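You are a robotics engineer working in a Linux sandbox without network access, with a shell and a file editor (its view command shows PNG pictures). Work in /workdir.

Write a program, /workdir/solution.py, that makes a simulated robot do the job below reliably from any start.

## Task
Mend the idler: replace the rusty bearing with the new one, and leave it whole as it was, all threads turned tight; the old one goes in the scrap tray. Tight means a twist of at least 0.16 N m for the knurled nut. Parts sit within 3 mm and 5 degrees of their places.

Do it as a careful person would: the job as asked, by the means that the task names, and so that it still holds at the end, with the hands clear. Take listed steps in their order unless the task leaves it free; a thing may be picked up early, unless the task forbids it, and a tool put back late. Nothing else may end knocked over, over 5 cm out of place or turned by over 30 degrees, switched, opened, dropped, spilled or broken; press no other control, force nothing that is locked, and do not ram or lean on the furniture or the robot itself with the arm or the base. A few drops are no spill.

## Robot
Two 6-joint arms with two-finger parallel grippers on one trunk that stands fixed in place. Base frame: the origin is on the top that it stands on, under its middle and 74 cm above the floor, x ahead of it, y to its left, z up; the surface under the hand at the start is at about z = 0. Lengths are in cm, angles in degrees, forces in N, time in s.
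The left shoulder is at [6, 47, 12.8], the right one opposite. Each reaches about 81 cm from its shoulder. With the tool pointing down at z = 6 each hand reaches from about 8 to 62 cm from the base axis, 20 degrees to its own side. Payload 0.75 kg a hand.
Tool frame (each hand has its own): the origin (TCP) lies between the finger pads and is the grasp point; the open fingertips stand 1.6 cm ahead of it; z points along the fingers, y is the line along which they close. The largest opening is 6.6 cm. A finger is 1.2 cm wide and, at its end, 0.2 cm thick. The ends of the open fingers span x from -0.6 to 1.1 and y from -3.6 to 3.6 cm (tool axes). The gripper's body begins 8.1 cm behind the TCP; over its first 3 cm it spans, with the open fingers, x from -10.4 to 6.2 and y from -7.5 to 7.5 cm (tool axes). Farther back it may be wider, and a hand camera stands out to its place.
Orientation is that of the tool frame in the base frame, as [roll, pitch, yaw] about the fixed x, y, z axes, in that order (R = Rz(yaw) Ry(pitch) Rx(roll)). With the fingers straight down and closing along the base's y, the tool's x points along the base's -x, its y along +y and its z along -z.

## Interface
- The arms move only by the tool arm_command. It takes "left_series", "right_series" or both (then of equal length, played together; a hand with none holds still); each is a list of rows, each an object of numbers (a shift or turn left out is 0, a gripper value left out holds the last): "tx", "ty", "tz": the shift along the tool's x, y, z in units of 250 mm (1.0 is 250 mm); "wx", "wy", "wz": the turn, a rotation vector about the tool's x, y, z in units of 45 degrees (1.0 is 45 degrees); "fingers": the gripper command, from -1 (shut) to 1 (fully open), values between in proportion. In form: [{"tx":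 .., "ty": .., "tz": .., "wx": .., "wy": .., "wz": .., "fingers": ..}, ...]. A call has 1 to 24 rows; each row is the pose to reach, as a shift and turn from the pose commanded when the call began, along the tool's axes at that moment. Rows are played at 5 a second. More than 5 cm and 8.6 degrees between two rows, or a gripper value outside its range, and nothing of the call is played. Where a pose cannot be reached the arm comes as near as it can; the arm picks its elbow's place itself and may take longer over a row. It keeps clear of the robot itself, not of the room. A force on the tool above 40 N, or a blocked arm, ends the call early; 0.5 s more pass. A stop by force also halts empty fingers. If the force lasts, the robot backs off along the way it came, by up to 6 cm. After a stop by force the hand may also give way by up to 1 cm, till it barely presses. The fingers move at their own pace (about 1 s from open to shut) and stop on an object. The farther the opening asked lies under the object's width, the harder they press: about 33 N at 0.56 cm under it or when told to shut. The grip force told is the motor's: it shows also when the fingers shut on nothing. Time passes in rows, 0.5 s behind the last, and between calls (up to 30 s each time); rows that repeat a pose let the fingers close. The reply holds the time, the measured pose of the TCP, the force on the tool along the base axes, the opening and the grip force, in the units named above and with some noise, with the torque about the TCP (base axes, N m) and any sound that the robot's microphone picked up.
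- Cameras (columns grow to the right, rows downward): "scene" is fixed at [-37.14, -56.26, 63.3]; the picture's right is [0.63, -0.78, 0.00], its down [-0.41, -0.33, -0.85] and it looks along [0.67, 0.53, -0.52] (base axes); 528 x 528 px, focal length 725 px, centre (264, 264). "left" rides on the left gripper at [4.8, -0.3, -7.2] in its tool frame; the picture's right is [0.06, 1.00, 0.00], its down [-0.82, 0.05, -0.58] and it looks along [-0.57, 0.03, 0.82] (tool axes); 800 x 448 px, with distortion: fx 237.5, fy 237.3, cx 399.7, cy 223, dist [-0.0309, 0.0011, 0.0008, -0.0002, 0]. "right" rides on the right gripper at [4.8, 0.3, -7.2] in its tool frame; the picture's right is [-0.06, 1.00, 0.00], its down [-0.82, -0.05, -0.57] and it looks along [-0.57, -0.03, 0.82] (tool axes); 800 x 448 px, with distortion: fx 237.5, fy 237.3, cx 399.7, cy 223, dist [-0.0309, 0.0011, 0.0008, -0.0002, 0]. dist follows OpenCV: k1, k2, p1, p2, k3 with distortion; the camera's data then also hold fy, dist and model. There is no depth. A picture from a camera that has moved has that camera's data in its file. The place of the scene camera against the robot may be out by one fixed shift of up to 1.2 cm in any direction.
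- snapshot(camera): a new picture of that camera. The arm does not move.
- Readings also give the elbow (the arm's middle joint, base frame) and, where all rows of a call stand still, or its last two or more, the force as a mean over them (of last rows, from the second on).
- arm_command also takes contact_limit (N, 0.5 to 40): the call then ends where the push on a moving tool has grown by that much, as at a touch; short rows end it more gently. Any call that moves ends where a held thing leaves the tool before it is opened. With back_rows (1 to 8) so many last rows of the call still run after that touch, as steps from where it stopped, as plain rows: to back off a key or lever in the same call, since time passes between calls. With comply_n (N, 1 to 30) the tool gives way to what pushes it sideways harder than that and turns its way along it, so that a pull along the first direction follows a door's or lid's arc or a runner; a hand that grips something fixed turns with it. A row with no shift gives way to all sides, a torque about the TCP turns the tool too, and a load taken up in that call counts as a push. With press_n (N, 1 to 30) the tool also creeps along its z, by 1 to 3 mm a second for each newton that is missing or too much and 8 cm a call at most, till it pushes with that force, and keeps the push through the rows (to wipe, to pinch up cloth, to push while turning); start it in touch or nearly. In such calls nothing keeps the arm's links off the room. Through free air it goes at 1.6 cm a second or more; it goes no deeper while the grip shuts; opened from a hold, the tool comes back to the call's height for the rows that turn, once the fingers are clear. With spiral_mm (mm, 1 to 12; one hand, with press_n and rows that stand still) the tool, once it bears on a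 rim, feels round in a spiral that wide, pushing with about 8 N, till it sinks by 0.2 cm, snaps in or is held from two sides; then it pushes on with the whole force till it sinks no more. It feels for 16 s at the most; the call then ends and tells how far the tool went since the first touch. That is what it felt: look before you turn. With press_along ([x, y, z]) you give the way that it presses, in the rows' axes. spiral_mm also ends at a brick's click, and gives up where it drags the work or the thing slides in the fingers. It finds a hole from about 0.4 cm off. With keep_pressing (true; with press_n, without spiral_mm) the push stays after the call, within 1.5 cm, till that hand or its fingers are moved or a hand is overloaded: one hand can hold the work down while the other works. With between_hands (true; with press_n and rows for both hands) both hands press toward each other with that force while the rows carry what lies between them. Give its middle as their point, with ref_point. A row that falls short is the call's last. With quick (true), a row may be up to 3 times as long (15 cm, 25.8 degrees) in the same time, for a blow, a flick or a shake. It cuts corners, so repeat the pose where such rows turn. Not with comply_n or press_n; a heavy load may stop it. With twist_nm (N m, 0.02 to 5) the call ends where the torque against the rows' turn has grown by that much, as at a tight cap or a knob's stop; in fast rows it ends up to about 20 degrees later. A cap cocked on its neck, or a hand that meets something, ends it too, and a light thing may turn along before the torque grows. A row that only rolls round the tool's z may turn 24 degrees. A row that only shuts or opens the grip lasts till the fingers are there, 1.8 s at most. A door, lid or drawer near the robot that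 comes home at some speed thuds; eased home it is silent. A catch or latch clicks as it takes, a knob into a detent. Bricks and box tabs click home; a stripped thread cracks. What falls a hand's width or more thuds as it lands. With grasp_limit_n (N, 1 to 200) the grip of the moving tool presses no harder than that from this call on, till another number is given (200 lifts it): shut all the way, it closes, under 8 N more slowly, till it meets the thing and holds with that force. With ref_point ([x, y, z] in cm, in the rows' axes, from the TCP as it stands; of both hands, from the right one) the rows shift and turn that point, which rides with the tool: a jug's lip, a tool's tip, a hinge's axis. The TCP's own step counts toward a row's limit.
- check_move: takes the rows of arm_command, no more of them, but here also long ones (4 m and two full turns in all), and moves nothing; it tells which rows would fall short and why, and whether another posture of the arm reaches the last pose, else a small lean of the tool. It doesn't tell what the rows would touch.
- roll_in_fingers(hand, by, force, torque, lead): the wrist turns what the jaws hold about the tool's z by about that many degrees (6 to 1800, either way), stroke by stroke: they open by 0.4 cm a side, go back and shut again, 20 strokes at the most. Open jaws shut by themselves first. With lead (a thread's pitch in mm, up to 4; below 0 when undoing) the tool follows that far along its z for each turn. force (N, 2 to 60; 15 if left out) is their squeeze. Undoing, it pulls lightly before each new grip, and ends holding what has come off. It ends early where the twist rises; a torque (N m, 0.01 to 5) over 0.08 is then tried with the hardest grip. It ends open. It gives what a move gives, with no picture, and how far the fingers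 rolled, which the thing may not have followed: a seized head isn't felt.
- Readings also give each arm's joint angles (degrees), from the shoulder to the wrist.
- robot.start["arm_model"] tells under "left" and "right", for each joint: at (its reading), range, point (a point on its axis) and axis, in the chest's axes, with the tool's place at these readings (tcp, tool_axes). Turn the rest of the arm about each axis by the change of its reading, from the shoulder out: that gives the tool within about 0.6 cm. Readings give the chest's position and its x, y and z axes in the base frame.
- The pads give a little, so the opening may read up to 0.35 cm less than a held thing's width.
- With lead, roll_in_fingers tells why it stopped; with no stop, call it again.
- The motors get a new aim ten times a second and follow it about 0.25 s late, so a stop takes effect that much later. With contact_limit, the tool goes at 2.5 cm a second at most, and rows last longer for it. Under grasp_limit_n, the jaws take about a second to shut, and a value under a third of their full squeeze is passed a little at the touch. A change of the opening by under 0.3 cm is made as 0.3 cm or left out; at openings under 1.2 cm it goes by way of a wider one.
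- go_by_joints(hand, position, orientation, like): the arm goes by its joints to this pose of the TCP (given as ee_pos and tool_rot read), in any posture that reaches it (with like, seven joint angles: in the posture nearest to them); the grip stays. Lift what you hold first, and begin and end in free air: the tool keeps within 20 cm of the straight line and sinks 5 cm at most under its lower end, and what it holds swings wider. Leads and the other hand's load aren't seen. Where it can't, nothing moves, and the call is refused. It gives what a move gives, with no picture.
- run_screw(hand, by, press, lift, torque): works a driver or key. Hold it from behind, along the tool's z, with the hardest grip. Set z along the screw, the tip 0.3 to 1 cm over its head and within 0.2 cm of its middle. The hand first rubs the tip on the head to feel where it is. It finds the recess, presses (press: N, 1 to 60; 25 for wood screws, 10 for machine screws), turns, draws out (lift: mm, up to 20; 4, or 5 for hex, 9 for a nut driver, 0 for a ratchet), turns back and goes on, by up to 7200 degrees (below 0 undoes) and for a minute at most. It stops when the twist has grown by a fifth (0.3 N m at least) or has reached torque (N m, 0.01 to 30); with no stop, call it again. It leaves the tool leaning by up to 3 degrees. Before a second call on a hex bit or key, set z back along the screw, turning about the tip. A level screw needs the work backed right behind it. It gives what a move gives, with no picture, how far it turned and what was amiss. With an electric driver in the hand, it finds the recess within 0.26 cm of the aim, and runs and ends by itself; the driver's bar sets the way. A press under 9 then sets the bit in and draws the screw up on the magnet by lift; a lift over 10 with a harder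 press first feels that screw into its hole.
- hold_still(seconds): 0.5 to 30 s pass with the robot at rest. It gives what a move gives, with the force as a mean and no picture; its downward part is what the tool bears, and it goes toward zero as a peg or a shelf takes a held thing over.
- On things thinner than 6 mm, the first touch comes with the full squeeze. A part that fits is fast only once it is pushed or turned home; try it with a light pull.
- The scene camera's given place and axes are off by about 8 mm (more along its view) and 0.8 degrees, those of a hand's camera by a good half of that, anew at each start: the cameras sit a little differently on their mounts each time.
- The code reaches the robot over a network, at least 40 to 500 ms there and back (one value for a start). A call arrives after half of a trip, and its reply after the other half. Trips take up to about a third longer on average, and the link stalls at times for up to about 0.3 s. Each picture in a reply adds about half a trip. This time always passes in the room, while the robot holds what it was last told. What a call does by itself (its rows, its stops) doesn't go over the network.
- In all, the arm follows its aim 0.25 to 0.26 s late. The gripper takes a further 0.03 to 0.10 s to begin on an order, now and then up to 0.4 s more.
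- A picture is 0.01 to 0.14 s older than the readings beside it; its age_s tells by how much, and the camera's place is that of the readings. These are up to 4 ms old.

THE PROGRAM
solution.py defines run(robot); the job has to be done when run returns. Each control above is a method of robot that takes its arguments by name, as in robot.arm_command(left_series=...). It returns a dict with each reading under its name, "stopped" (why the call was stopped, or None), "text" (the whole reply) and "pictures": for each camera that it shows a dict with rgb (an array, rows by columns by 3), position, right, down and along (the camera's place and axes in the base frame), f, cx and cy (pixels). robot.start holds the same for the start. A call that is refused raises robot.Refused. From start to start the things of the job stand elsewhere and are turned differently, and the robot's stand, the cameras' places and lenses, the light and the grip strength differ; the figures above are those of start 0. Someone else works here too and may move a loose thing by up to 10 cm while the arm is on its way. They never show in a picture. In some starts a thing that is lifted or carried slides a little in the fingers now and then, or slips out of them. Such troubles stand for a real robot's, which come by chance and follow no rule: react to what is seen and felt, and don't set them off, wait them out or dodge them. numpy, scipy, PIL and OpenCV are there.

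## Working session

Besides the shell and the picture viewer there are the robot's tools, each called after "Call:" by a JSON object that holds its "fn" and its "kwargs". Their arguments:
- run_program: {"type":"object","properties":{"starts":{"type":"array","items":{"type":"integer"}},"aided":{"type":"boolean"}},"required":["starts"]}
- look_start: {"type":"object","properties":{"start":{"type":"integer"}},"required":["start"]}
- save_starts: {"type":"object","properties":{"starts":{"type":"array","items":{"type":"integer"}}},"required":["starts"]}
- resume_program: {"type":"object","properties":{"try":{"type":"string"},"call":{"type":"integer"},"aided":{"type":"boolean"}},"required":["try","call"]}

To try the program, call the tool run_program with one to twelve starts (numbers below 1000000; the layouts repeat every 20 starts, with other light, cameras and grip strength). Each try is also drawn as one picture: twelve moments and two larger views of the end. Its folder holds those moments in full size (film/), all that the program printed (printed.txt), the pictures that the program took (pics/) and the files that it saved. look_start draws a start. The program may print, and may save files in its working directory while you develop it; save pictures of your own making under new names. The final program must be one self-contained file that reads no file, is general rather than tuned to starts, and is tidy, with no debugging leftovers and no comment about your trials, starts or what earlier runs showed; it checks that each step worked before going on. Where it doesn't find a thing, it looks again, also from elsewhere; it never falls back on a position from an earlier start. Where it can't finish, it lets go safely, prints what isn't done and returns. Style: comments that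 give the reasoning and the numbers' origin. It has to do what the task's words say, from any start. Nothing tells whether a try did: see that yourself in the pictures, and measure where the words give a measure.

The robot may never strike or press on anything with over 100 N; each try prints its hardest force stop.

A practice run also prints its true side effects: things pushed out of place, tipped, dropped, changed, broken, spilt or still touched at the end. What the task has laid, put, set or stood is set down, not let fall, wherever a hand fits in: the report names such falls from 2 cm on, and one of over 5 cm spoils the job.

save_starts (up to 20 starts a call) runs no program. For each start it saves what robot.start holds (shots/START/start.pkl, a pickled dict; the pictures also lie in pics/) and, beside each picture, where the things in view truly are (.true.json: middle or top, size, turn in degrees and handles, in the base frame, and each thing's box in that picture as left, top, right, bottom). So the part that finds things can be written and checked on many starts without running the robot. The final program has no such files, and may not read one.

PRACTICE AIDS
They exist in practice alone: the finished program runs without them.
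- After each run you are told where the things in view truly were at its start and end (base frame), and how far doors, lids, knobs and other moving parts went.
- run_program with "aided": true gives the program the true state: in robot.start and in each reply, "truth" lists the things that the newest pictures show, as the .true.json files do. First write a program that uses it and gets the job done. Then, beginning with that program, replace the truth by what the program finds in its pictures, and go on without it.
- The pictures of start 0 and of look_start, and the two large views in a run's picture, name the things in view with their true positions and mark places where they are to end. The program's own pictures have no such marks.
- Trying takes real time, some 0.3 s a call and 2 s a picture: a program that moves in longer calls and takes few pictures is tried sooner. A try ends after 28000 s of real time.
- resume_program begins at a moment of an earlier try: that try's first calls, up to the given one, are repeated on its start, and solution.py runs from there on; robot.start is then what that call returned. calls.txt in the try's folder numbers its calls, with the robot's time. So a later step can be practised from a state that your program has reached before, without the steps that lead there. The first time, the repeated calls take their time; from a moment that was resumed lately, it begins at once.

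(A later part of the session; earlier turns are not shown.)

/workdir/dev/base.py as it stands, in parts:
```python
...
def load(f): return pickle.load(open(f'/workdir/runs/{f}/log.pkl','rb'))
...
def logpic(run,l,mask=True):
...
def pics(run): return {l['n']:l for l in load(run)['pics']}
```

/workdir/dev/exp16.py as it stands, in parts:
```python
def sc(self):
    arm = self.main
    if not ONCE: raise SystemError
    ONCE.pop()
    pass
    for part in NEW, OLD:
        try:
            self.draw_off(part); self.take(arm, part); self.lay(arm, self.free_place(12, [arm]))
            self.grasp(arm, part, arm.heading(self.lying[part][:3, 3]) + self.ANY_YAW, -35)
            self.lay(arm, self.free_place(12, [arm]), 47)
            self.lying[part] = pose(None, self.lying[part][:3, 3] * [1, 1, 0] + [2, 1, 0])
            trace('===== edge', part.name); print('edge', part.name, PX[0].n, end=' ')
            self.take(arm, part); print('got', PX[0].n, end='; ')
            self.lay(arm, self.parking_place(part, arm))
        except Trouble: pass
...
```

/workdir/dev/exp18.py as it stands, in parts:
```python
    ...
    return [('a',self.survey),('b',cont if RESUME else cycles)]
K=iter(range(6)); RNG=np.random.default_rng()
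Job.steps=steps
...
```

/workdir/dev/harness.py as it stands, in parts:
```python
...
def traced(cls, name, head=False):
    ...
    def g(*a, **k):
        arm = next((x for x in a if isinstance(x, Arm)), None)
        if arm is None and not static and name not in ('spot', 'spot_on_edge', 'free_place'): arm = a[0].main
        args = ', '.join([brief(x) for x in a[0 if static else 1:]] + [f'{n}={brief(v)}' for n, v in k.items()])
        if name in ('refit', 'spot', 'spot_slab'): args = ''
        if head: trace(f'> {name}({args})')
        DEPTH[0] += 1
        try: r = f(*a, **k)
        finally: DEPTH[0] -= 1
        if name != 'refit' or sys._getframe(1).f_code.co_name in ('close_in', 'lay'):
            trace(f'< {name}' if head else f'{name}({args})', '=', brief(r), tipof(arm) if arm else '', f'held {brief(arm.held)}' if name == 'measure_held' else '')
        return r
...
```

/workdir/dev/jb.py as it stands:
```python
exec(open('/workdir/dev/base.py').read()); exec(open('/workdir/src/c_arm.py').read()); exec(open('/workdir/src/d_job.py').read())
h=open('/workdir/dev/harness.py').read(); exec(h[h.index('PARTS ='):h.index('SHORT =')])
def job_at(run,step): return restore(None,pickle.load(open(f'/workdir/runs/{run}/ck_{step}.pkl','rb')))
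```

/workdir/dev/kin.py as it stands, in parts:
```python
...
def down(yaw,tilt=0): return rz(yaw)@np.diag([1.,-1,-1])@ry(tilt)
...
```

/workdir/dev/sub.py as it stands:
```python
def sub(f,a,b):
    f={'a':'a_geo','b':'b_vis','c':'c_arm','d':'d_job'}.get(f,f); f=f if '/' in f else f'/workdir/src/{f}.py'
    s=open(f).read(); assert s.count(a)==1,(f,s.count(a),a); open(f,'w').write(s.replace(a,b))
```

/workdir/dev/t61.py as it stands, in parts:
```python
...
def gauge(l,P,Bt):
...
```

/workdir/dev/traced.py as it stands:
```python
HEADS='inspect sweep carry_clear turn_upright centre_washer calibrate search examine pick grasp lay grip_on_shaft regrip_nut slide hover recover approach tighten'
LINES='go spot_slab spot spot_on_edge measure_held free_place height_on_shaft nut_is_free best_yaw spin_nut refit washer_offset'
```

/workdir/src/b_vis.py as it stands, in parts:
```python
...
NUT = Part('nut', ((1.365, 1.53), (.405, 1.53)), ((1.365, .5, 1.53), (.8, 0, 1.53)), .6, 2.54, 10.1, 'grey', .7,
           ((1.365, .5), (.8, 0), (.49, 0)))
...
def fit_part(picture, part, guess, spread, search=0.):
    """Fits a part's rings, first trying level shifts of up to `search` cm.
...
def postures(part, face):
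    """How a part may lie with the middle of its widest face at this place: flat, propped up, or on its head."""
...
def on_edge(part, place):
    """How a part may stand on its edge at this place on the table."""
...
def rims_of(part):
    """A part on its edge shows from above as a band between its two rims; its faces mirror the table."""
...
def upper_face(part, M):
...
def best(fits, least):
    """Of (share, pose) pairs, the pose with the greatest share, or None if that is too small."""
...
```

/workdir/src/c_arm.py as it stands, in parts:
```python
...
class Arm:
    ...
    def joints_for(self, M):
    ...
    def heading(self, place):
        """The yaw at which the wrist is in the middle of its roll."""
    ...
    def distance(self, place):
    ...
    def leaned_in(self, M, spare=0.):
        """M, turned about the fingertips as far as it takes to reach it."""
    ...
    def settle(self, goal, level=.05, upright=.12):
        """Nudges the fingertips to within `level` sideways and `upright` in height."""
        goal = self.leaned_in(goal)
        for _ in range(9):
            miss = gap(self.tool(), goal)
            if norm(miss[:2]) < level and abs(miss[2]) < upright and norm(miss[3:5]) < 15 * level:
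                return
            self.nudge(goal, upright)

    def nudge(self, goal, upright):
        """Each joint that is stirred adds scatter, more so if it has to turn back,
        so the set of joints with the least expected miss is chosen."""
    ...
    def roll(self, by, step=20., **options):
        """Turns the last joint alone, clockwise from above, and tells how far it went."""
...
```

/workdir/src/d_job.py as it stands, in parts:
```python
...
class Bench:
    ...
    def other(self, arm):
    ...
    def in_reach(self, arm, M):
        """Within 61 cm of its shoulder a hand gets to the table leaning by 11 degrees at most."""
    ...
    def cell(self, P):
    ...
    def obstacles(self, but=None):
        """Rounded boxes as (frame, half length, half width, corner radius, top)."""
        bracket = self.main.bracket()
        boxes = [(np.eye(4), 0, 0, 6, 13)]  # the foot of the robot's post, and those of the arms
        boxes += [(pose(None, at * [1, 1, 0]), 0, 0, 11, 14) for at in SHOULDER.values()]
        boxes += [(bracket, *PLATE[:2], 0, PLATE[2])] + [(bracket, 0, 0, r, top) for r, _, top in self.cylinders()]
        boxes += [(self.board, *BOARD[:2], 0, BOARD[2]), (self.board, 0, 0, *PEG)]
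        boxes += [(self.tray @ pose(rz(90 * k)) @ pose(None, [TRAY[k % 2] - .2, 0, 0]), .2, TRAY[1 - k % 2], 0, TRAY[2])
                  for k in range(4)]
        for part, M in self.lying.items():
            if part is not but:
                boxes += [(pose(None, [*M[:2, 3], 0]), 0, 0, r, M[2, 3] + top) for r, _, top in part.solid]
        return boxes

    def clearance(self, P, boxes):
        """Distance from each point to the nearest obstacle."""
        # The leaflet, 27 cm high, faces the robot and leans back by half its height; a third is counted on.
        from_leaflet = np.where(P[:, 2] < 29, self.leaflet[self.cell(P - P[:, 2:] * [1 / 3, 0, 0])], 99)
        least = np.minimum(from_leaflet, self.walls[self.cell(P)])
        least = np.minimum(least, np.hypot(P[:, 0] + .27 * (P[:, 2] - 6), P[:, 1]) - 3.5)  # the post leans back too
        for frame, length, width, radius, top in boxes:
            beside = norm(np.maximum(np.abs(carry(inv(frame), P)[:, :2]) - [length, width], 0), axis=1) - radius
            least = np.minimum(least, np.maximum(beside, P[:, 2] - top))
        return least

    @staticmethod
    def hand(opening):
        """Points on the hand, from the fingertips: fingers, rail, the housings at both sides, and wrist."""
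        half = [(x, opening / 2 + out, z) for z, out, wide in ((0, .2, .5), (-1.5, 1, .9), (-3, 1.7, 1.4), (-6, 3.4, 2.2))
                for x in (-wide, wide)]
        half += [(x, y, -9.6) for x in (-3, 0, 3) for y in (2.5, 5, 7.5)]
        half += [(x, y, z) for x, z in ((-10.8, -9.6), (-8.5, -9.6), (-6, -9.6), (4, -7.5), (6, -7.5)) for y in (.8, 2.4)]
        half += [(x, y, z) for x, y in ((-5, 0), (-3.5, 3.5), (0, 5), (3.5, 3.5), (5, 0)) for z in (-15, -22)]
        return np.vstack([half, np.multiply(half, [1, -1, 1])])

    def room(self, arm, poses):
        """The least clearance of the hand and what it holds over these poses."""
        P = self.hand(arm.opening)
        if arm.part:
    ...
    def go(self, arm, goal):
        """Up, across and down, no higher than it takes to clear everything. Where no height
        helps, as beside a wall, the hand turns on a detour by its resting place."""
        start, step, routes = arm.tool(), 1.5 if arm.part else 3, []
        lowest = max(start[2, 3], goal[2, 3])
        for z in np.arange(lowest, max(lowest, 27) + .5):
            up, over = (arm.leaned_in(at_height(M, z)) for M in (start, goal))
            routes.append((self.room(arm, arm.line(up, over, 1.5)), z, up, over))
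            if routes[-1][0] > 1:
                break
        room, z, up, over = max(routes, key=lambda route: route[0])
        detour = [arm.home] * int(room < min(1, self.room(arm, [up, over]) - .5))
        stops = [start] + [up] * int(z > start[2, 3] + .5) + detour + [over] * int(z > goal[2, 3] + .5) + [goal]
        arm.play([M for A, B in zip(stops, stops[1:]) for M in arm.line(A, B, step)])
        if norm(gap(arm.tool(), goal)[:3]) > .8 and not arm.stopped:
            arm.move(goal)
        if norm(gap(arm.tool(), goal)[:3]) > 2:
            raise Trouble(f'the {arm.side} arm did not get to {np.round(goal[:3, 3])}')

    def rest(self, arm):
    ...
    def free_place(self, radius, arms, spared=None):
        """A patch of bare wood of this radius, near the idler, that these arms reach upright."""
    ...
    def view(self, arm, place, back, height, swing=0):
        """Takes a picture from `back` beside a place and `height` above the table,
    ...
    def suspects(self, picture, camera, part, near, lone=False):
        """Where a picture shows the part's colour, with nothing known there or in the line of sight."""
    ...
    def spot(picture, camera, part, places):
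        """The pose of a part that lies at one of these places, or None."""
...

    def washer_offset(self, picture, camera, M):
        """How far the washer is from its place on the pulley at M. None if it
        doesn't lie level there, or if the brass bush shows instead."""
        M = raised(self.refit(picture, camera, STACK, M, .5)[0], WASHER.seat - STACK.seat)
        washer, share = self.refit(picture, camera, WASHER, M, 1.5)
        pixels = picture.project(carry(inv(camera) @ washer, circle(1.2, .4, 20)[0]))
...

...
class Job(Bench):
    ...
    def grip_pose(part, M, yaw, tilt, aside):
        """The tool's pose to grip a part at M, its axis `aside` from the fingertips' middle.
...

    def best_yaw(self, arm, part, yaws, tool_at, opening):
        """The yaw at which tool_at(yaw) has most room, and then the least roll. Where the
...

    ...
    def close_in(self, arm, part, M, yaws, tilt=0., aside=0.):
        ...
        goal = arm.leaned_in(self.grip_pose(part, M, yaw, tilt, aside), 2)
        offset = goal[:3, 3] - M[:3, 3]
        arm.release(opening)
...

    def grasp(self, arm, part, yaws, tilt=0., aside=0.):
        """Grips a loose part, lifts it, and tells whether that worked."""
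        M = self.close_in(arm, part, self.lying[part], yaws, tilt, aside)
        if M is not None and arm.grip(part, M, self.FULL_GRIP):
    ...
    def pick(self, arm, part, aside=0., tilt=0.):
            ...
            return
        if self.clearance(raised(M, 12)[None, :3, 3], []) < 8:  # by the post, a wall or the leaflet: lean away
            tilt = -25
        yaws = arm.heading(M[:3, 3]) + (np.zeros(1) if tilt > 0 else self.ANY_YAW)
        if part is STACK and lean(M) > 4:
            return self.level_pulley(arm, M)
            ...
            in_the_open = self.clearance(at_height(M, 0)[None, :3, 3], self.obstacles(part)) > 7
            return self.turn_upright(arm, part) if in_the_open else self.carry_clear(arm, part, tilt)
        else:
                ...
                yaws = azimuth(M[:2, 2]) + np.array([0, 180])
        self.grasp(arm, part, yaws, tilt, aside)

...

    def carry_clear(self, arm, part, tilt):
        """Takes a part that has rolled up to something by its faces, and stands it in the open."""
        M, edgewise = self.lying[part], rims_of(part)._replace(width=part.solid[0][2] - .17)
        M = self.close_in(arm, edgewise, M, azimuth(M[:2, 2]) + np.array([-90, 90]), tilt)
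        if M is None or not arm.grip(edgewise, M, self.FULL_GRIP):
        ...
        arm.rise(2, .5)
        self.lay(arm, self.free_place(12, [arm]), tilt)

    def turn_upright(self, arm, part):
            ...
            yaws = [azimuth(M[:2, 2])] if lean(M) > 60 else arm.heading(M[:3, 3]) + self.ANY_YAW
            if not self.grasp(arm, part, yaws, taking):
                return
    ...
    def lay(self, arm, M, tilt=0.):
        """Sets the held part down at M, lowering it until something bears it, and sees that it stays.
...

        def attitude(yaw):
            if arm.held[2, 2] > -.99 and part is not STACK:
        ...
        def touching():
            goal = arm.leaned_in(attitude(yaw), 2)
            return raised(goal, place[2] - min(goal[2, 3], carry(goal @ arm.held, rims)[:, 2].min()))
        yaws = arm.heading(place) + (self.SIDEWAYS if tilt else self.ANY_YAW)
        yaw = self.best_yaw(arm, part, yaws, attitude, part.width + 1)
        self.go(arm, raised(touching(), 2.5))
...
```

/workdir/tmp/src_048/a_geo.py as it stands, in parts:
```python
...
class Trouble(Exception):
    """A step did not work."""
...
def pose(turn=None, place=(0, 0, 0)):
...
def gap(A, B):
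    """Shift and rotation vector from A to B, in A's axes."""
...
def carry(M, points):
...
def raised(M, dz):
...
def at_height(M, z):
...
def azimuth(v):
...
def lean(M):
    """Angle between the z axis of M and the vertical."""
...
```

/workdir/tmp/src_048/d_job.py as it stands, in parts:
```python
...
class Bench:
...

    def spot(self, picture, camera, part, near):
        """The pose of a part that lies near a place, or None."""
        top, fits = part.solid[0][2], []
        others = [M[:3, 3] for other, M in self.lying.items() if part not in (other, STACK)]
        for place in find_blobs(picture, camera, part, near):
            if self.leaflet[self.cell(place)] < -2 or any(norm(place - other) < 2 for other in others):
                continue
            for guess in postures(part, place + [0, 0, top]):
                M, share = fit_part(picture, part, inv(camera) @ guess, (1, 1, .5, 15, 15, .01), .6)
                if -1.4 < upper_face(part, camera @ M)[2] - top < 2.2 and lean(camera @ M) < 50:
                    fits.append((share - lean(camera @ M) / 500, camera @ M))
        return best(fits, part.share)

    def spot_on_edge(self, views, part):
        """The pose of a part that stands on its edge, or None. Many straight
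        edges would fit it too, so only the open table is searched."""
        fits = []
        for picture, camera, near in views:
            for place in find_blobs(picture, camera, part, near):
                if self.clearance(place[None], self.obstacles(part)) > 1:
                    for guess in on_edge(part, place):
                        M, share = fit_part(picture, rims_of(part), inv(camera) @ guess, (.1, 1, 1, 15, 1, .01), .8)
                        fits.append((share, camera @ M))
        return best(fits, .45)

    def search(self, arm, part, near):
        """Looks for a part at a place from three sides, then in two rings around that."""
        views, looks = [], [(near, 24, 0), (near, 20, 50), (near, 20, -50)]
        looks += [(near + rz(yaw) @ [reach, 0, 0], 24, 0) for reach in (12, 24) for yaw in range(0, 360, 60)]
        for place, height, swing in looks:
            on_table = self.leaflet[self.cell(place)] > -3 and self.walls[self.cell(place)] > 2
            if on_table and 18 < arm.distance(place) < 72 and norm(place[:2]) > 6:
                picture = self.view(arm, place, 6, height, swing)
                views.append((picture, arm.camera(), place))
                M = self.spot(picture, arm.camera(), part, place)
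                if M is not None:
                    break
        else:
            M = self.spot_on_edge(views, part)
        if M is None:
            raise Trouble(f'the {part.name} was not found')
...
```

View /workdir/tmp/a.png

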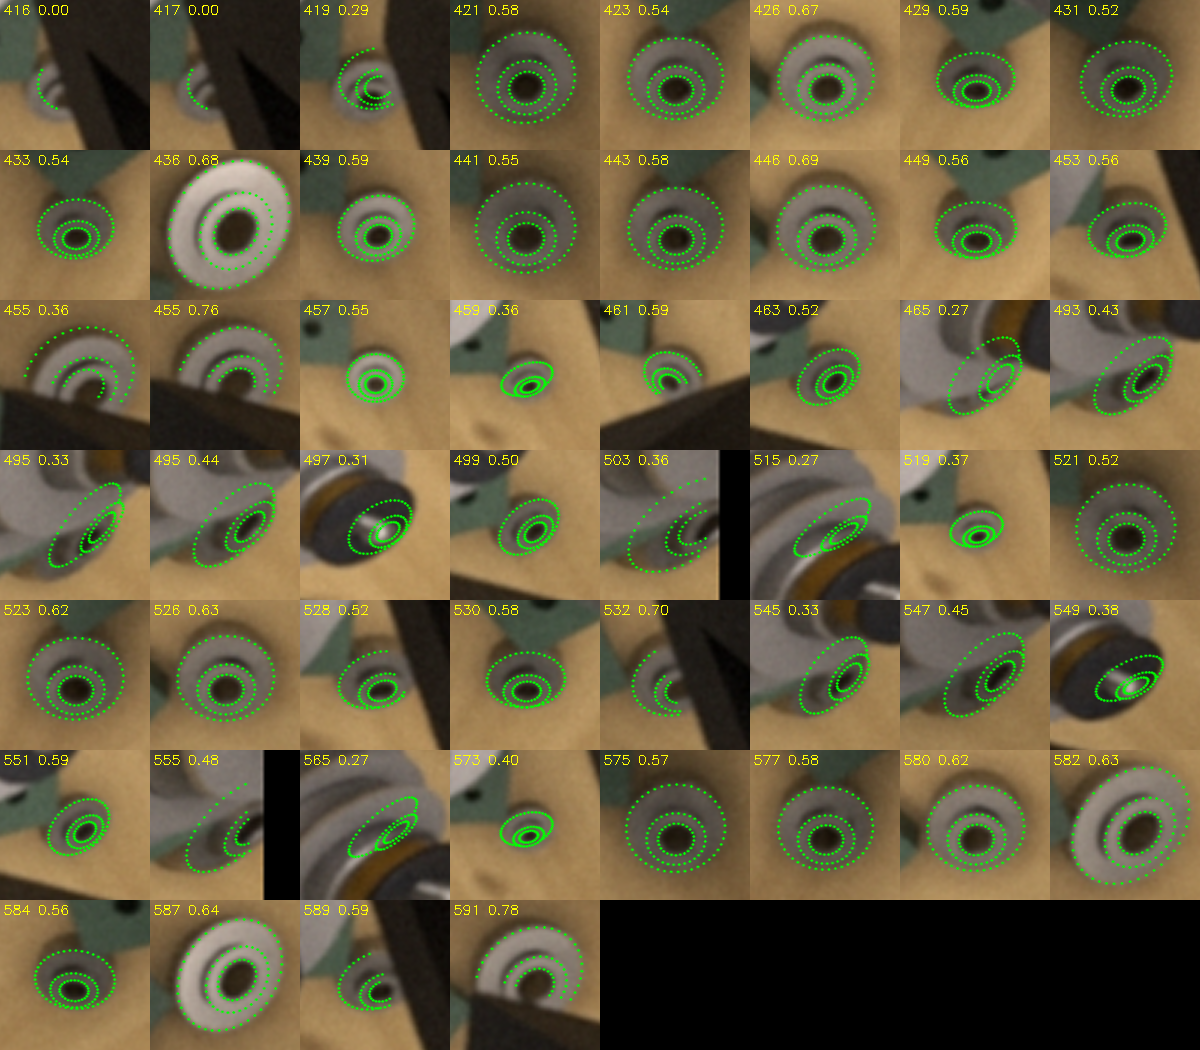

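```bash
cd /workdir && cat > dev/t63.py <<'E'
exec(open('/workdir/dev/t61.py').read().split("def one")[0])
def judge(views,part,guesses,spread,search):
    def fit(view,g,spread,search):
        M,s=fit_part(view[0],part,inv(view[1])@g,spread,search); return s,view[1]@M
    options=[max((fit(v,g,spread,search) for g in guesses),key=lambda f:f[0])[1] for v in views]+[g for g in guesses if lean(g)<1]
    return max([(np.mean([fit(v,M,(*spread[:3],.5,.5,.01),.8)[0] for v in views]),M) for M in options],key=lambda f:f[0])
def one(run):
    J=job_at(run,'drop0'); J.lying.pop(NUT,None); L=load(run)['pics']; Bt=np.array(next(tru(l,'bracket') for l in L if tru(l,'bracket'))['centre'])
    i=0; out=[]; seen=[]
    while i<len(L)-2:
        T=L[i:i+3]; i+=1
        if T[0]['n']<100 or not all(l['fn']=='view/inspect' for l in T): continue
        l=T[0]; near=l['tool'][:3,3]+l['tool'][:3,2]*l['tool'][2,3]/-l['tool'][2,2]
        V=[(logpic(run,l),l['cam']) for l in T]
        for s in J.suspects(*V[0],NUT,near,True):
            k=sum(any(norm(x-s)<2.5 for x in J.suspects(*v,NUT,s,True)) for v in V)
            if norm(s-near)>9 or sum(norm(s-x)<3 for x in seen)>2: continue
            seen.append(s)
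            t=tru(l,'nut'); lab=t['tilt'] if t and norm((gauge(l,t['centre'],Bt)-s)[:2])<2.5 else 'F'
            a=judge(V,NUT,postures(NUT,s+[0,0,1.53]),(1,1,.5,15,15,.01),.8); b=judge(V,rims_of(NUT),on_edge(NUT,s),(.1,1,1,15,1,.01),1.2)
            out.append(f'{run} {l["n"]} {s[:2]} {lab} lone {k} face {a[0]:.2f} {np.degrees(np.arccos(a[1][2,2])):.0f} edge {b[0]:.2f} {azimuth(b[1][:2,2]):.0f}')
        i+=2
    return out
if __name__=='__main__':
    for r in Pool(4).map(one,sorted(r.split('/')[-1] for r in glob.glob(f'/workdir/runs/{sys.argv[1]}_*'))): print('\n'.join(r))
E
python3 dev/t63.py 049
```

```text
049_start178 421 [21.44  9.24] F lone 3 face 0.60 179 edge 0.33 -23
049_start178 441 [21.19  9.2 ] F lone 3 face 0.61 179 edge 0.32 -97
049_start178 521 [21.31  9.37] F lone 3 face 0.59 180 edge 0.32 -124


049_start191 204 [14.01 -7.63] 90 lone 3 face 0.39 29 edge 0.62 -82
049_start191 204 [14.26 -7.63] 90 lone 3 face 0.39 29 edge 0.62 -83
049_start191 204 [14.01 -7.38] 90 lone 3 face 0.40 36 edge 0.62 -82
049_start192 355 [ 7.89 -5.66] 90 lone 3 face 0.41 31 edge 0.52 -55
049_start192 416 [ 7.9  -5.84] 90 lone 3 face 0.41 39 edge 0.44 123
049_start192 430 [ 7.95 -5.83] 90 lone 3 face 0.42 32 edge 0.50 -57
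049_start192 526 [12.08 16.72] 90 lone 3 face 0.40 33 edge 0.58 117
049_start192 526 [11.83 16.97] 90 lone 3 face 0.43 43 edge 0.57 117
049_start192 526 [12.08 16.97] 90 lone 3 face 0.43 44 edge 0.58 117
049_start192 603 [42.5  -6.16] 180 lone 1 face 0.22 179 edge 0.13 -57
049_start194 131 [27.06 11.4 ] 0 lone 1 face 0.83 1 edge 0.36 150
```

```bash
cd /workdir && python3 - <<'E'
exec(open('/workdir/dev/sub.py').read())
s=open('src/d_job.py').read()
a=s.index("    @staticmethod\n    def spot(picture"); b=s.index("    def washer_offset")
new='''    def spot(self, picture, camera, part, near):
        """The ways in which a part may be lying near a place, as (share, pose)."""
        top, fits = part.solid[0][2], []
        for place in self.suspects(picture, camera, part, near):
            for guess in postures(part, place + [0, 0, top]):
                M, share = fit_part(picture, part, inv(camera) @ guess, (1, 1, .5, 15, 15, .01), .6)
                if -1.4 < upper_face(part, camera @ M)[2] - top < 2.2 and lean(camera @ M) < 50:
                    fits.append((share - lean(camera @ M) / 500, camera @ M))
        return fits

    @staticmethod
    def refit(picture, camera, part, M, search):
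        """Fits a part whose axis is known. Gives its pose and the share of its edges found."""
        M, share = fit_part(picture, part, inv(camera) @ M, (1, 1, .4, .3, .3, .01), search)
        return camera @ M, share

    def posture(self, views, part, face):
        """A ring seen face-on doesn't show its slant, so the axis that suits
        all the views is taken. Gives None if the part isn't at this place."""
        def judge(shape, M, bonus=0.):
            poses, shares = zip(*(self.refit(*view, shape, M, .8) for view in views))
            return np.mean(shares) + bonus, poses[-1]

        def options(shape, guesses, spread):
            return [judge(shape, camera @ fit_part(picture, shape, inv(camera) @ guess, spread, .8)[0])
                    for picture, camera in views for guess in guesses]

        fits = [judge(part, guess, .06) for guess in postures(part, face) if lean(guess) < 1]  # flat, when in doubt
        fits += options(part, postures(part, face), (1, 1, .5, 15, 15, .01))
        # Any straight edge would pass for a part on its edge, so that has to be a lone speck too.
        specks = [place for view in views for place in self.suspects(*view, part, face, True) if norm((place - face)[:2]) < 2]
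        if specks and best(fits, .6) is None:
            fits += options(rims_of(part), on_edge(part, np.mean(specks, 0)), (.1, 1, 1, 15, 1, .01))
        return best(fits, .44 if specks else .55)

    def examine(self, arm, part, M):
        """A close look from two sides at a part that was seen at M."""
        face = upper_face(part, M)
        return self.posture([(self.view(arm, face, 7, 13, swing), arm.camera()) for swing in (-45, 45)], part, face)

    def inspect(self, arm, part, place):
        """A look from three sides at something that may be the part."""
        views = []
        for swing in 0, 50, -50:
            views.append((self.view(arm, place, 6, 19, swing), arm.camera()))
            place = next((P for P in self.suspects(*views[-1], part, place, True) if norm(P - place) < 2.5), place)
        return self.posture(views, part, place + [0, 0, part.solid[0][2]])

    def sweep(self, arm, part, near):
        """Looks for a part at a place, then from there outward all over the arm's reach. Gives its pose or None."""
        def viewable(place):
            on_table = self.leaflet[self.cell(place)] > -3 and self.walls[self.cell(place)] > 0
            return on_table and arm.distance(place) > 14 and self.in_reach(arm, pose(None, place))

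        grid = [np.array([x, y, 0]) for x in range(-7, 60, 14) for y in range(-63, 64, 14)]  # a picture spans 19 cm
        looks = [(near, 24, 0), (near, 20, 50), (near, 20, -50)]
        looks += [(place, 32, 0) for place in sorted(grid, key=lambda place: norm(place - near))]
        inspected = []
        for place, height, swing in (look for look in looks if viewable(look[0])):
            with suppress(Trouble):  # a view that the arm doesn't get to is left out
                view = self.view(arm, place, 6, height, swing), arm.camera()
                fits = self.spot(*view, part, place)
                M = best(fits, part.share)
                doubtful = [upper_face(part, fit) - [0, 0, part.solid[0][2]] for share, fit in fits if share > .45]
                for suspect in filter(viewable, self.suspects(*view, part, place, True) + doubtful):
                    if M is None and all(norm(suspect - other) > 3 for other in inspected):
                        inspected.append(suspect)
                        M = self.inspect(arm, part, suspect)
                if M is not None:
                    return M

    def search(self, arm, part, near):
        """Finds a part that should lie near a place. It may have rolled to where only the other hand sees it."""
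        M = self.sweep(arm, part, near)
        if M is None:
            self.rest(arm)
            M = self.sweep(self.other(arm), part, near)
            self.rest(self.other(arm))
        if M is None:
            raise Trouble(f'the {part.name} was not found')
        self.lying[part] = M
        return M

'''
open('src/d_job.py','w').write(s[:a]+new+s[b:])
sub('d','''        lowest = max(start[2, 3], goal[2, 3])
        for z in np.arange(lowest, max(lowest, 27) + .5):
            up, over = (arm.leaned_in(at_height(M, z)) for M in (start, goal))
''','''        lowest = min(max(start[2, 3], goal[2, 3]), 30)
        for z in np.arange(lowest, max(lowest, 27) + .5):
            up, over = (arm.leaned_in(at_height(M, max(z, M[2, 3]))) for M in (start, goal))
''')
sub('d','''        least = np.minimum(from_leaflet, self.walls[self.cell(P)])
        least = np.minimum(least, np.hypot(P[:, 0] + .27 * (P[:, 2] - 6), P[:, 1]) - 3.5)  # the post leans back too
''','''        least = np.min([from_leaflet, self.walls[self.cell(P)], self.from_post(P)], 0)
''')
sub('d','''    def clearance(self, P, boxes):''','''    @staticmethod
    def from_post(P):
        """Distance from the robot's post, which leans back by 15 degrees."""
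        return np.hypot(P[:, 0] + .27 * (P[:, 2] - 6), P[:, 1]) - 3.5

    def clearance(self, P, boxes):''')
s=open('src/d_job.py').read()
a=s.index("    def best_yaw("); b=s.index("        offset = goal[:3, 3] - M[:3, 3]")
new='''    def roomiest(self, arm, part, yaws, tilts, tool_at, opening):
        """The yaw and tilt at which tool_at(yaw, tilt) has most room, and then the least roll.
        Where the hand has to lean to reach, the line that the jaws close along should stay level.
        The robot keeps a margin of its own from the post, so more room counts there."""
        boxes, hand, options = self.obstacles(part), self.hand(opening), []
        for yaw, tilt in product(yaws, tilts):
            with suppress(Trouble):
                M = arm.leaned_in(tool_at(yaw, tilt), 2)
                P, (bend, roll) = carry(M, hand), np.abs(arm.joints_for(M)[4:])
                room = self.clearance(P, boxes)
                worth = np.minimum(room, 2.5).mean() * 8 + min(room.min(), 1.5) + min(self.from_post(P).min(), 6) / 2
                worth -= roll / 150 + 9 * (roll > 150 or bend < 15) + abs(tilt) / 50
                worth -= norm(gap(M, tool_at(yaw, tilt))[3:]) / 5 + 20 * abs(M[2, 1])
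                if room.min() > -1.5:  # what the map may be out by
                    options.append((worth, yaw, tilt))
        if not options:
            raise Trouble(f'the {arm.side} hand has no room at the {part.name}')
        return max(options)[1:]

    def close_in(self, arm, part, M, yaws, tilts=(0,), aside=0.):
        """Brings the open jaws round a loose part at the best of these yaws and tilts. It may get moved,
        so it is looked at again at each stage of the way down. Gives its pose, or None if it has gone."""
        def tool_at(yaw, tilt):
            return self.grip_pose(part, M, yaw, tilt, aside)

        opening = part.width + 1.6
        goal = arm.leaned_in(tool_at(*self.roomiest(arm, part, yaws, tilts, tool_at, opening)), 2)
'''
open('src/d_job.py','w').write(s[:a]+new+s[b:])
sub('d',"def grasp(self, arm, part, yaws, tilt=0., aside=0.):","def grasp(self, arm, part, yaws, tilts=(0,), aside=0.):")
sub('d',"self.lying[part], yaws, tilt, aside)","self.lying[part], yaws, tilts, aside)")
sub('d','''        if self.clearance(raised(M, 12)[None, :3, 3], []) < 8:  # by the post, a wall or the leaflet: lean away
            tilt = -25
        yaws = arm.heading(M[:3, 3]) + (np.zeros(1) if tilt > 0 else self.ANY_YAW)
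''','''        cramped = self.clearance(raised(M, 12)[None, :3, 3], []) < 8  # by the post, a wall or the leaflet
        tilts = (0, -12, -25) if cramped else (tilt,)
        yaws = arm.heading(M[:3, 3]) + (np.zeros(1) if tilts[0] else self.ANY_YAW)
''')
sub('d',"self.carry_clear(arm, part, tilt)","self.carry_clear(arm, part, tilts)")
sub('d',"self.grasp(arm, part, yaws, tilt, aside)","self.grasp(arm, part, yaws, tilts, aside)")
sub('d',"def carry_clear(self, arm, part, tilt):","def carry_clear(self, arm, part, tilts):")
sub('d',"np.array([-90, 90]), tilt)","np.array([-90, 90]), tilts)")
sub('d',"self.lay(arm, self.free_place(12, [arm]), tilt)","self.lay(arm, self.free_place(12, [arm]))")
sub('d',"self.grasp(arm, part, yaws, taking)","self.grasp(arm, part, yaws, [taking])")
sub('d',"        def attitude(yaw):","        def attitude(yaw, tilt):")
sub('d',"arm.leaned_in(attitude(yaw), 2)","arm.leaned_in(attitude(yaw, tilt), 2)")
sub('d',"yaw = self.best_yaw(arm, part, yaws, attitude, part.width + 1)","yaw, _ = self.roomiest(arm, part, yaws, [tilt], attitude, part.width + 1)")
sub('c','''            self.nudge(goal, upright)
''','''            self.nudge(goal, upright)
            if self.stopped:
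                return
''')
E
sed -i 's/ spot spot_on_edge / posture /; s/best_yaw/roomiest/' dev/traced.py
sed -i "s/name not in ('spot', 'spot_on_edge', 'free_place')/name not in ('posture', 'free_place')/" dev/harness.py
sed -i "s/(spot|spot_on_edge)\\\\(.\*= /(< search) = /" dev/t59.py; grep search dev/t59.py
python3 dev/build.py extra=exp18.py resume=049_start189:drop2; grep -n "turn_upright(self" -A14 src/d_job.py
```

```text
        m=re.search(r'(< search) = (\[.*?\])/([\d.]+)',l)
call 386
535:    def turn_upright(self, arm, part):
536-        """Rights a part that stands on its edge. A nut on its head is first carried into the open
537-        and stood on its edge. To turn a part it is gripped with the hand leaning one way and set
538-        down with it leaning the other, as far as the table lets it."""
539-        stages = [(0, 0), (-35, 47), (35, -35)] if lean(self.lying[part]) < 60 else [(20, -35)]
540-        for taking, leaving in stages:
541-            M = self.lying[part]
542-            yaws = [azimuth(M[:2, 2])] if lean(M) > 60 else arm.heading(M[:3, 3]) + self.ANY_YAW
543-            if not self.grasp(arm, part, yaws, [taking]):
544-                return
545-            self.lay(arm, self.free_place(12, [arm]), leaving)
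546-
547-    def take(self, arm, part, aside=0., tilt=0.):
548-        """Gets a loose part into this hand, by way of the other if it lies out of reach."""
549-        other = self.other(arm)
```

```bash
cd /workdir && python3 - <<'E'
exec(open('/workdir/dev/sub.py').read())
sub('c','''            self.nudge(goal, upright)
            if self.stopped:
                return
''','''            self.nudge(goal, upright)
''')
sub('d',"            if part is not but:\n","            if not but or part.name != but.name:\n")
E
sed -i 's/K=iter(range(6))/K=iter(range(5))/' dev/exp18.py
python3 dev/build.py extra=exp18.py; cat > dev/t64.py <<'E'
exec(open('/workdir/dev/jb.py').read())
import time
run='049_start191'; L=pics(run); J=job_at(run,'drop0'); J.lying.pop(NUT,None)
V=[(logpic(run,L[n]),L[n]['cam']) for n in (204,206,208)]
t=time.time(); M=J.posture(V,NUT,np.array([14,-7.6,1.9])); print(M,time.time()-t)
print([round(s,2) for s,_ in J.spot(*V[0],NUT,np.array([14,-7.6,0]))])
J=job_at('049_start189','drop2'); M=pose(None,[34.65,18.43,0]); a=J.main
f=lambda y,t:J.grip_pose(NUT,M,y,t,0)
y,t=J.roomiest(a,NUT,a.heading(M[:3,3])+J.ANY_YAW,(0,-12,-25),f,4.1); print(y,t,J.clearance(carry(f(y,t),J.hand(4.1)),J.obstacles(NUT)).min())
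E
python3 dev/t64.py
```

```text
[[ 0.    0.99  0.14 14.05]
 [-0.01  0.14 -0.99 -6.47]
 [-1.    0.    0.01  1.11]
 [ 0.    0.    0.    1.  ]] 2.2475240230560303
[np.float64(0.11), np.float64(-0.06), np.float64(0.11), np.float64(0.08), np.float64(0.05), np.float64(0.08), np.float64(0.17), np.float64(0.15), np.float64(0.1), np.float64(0.14), np.float64(0.13), np.float64(0.11), np.float64(0.35), np.float64(0.36), np.float64(0.34), np.float64(0.33), np.float64(0.49), np.float64(0.39), np.float64(0.35), np.float64(0.35), np.float64(0.34), np.float64(0.33), np.float64(0.49), np.float64(0.38)]
-14.919894103906671 -12 -0.14477108454175092
```

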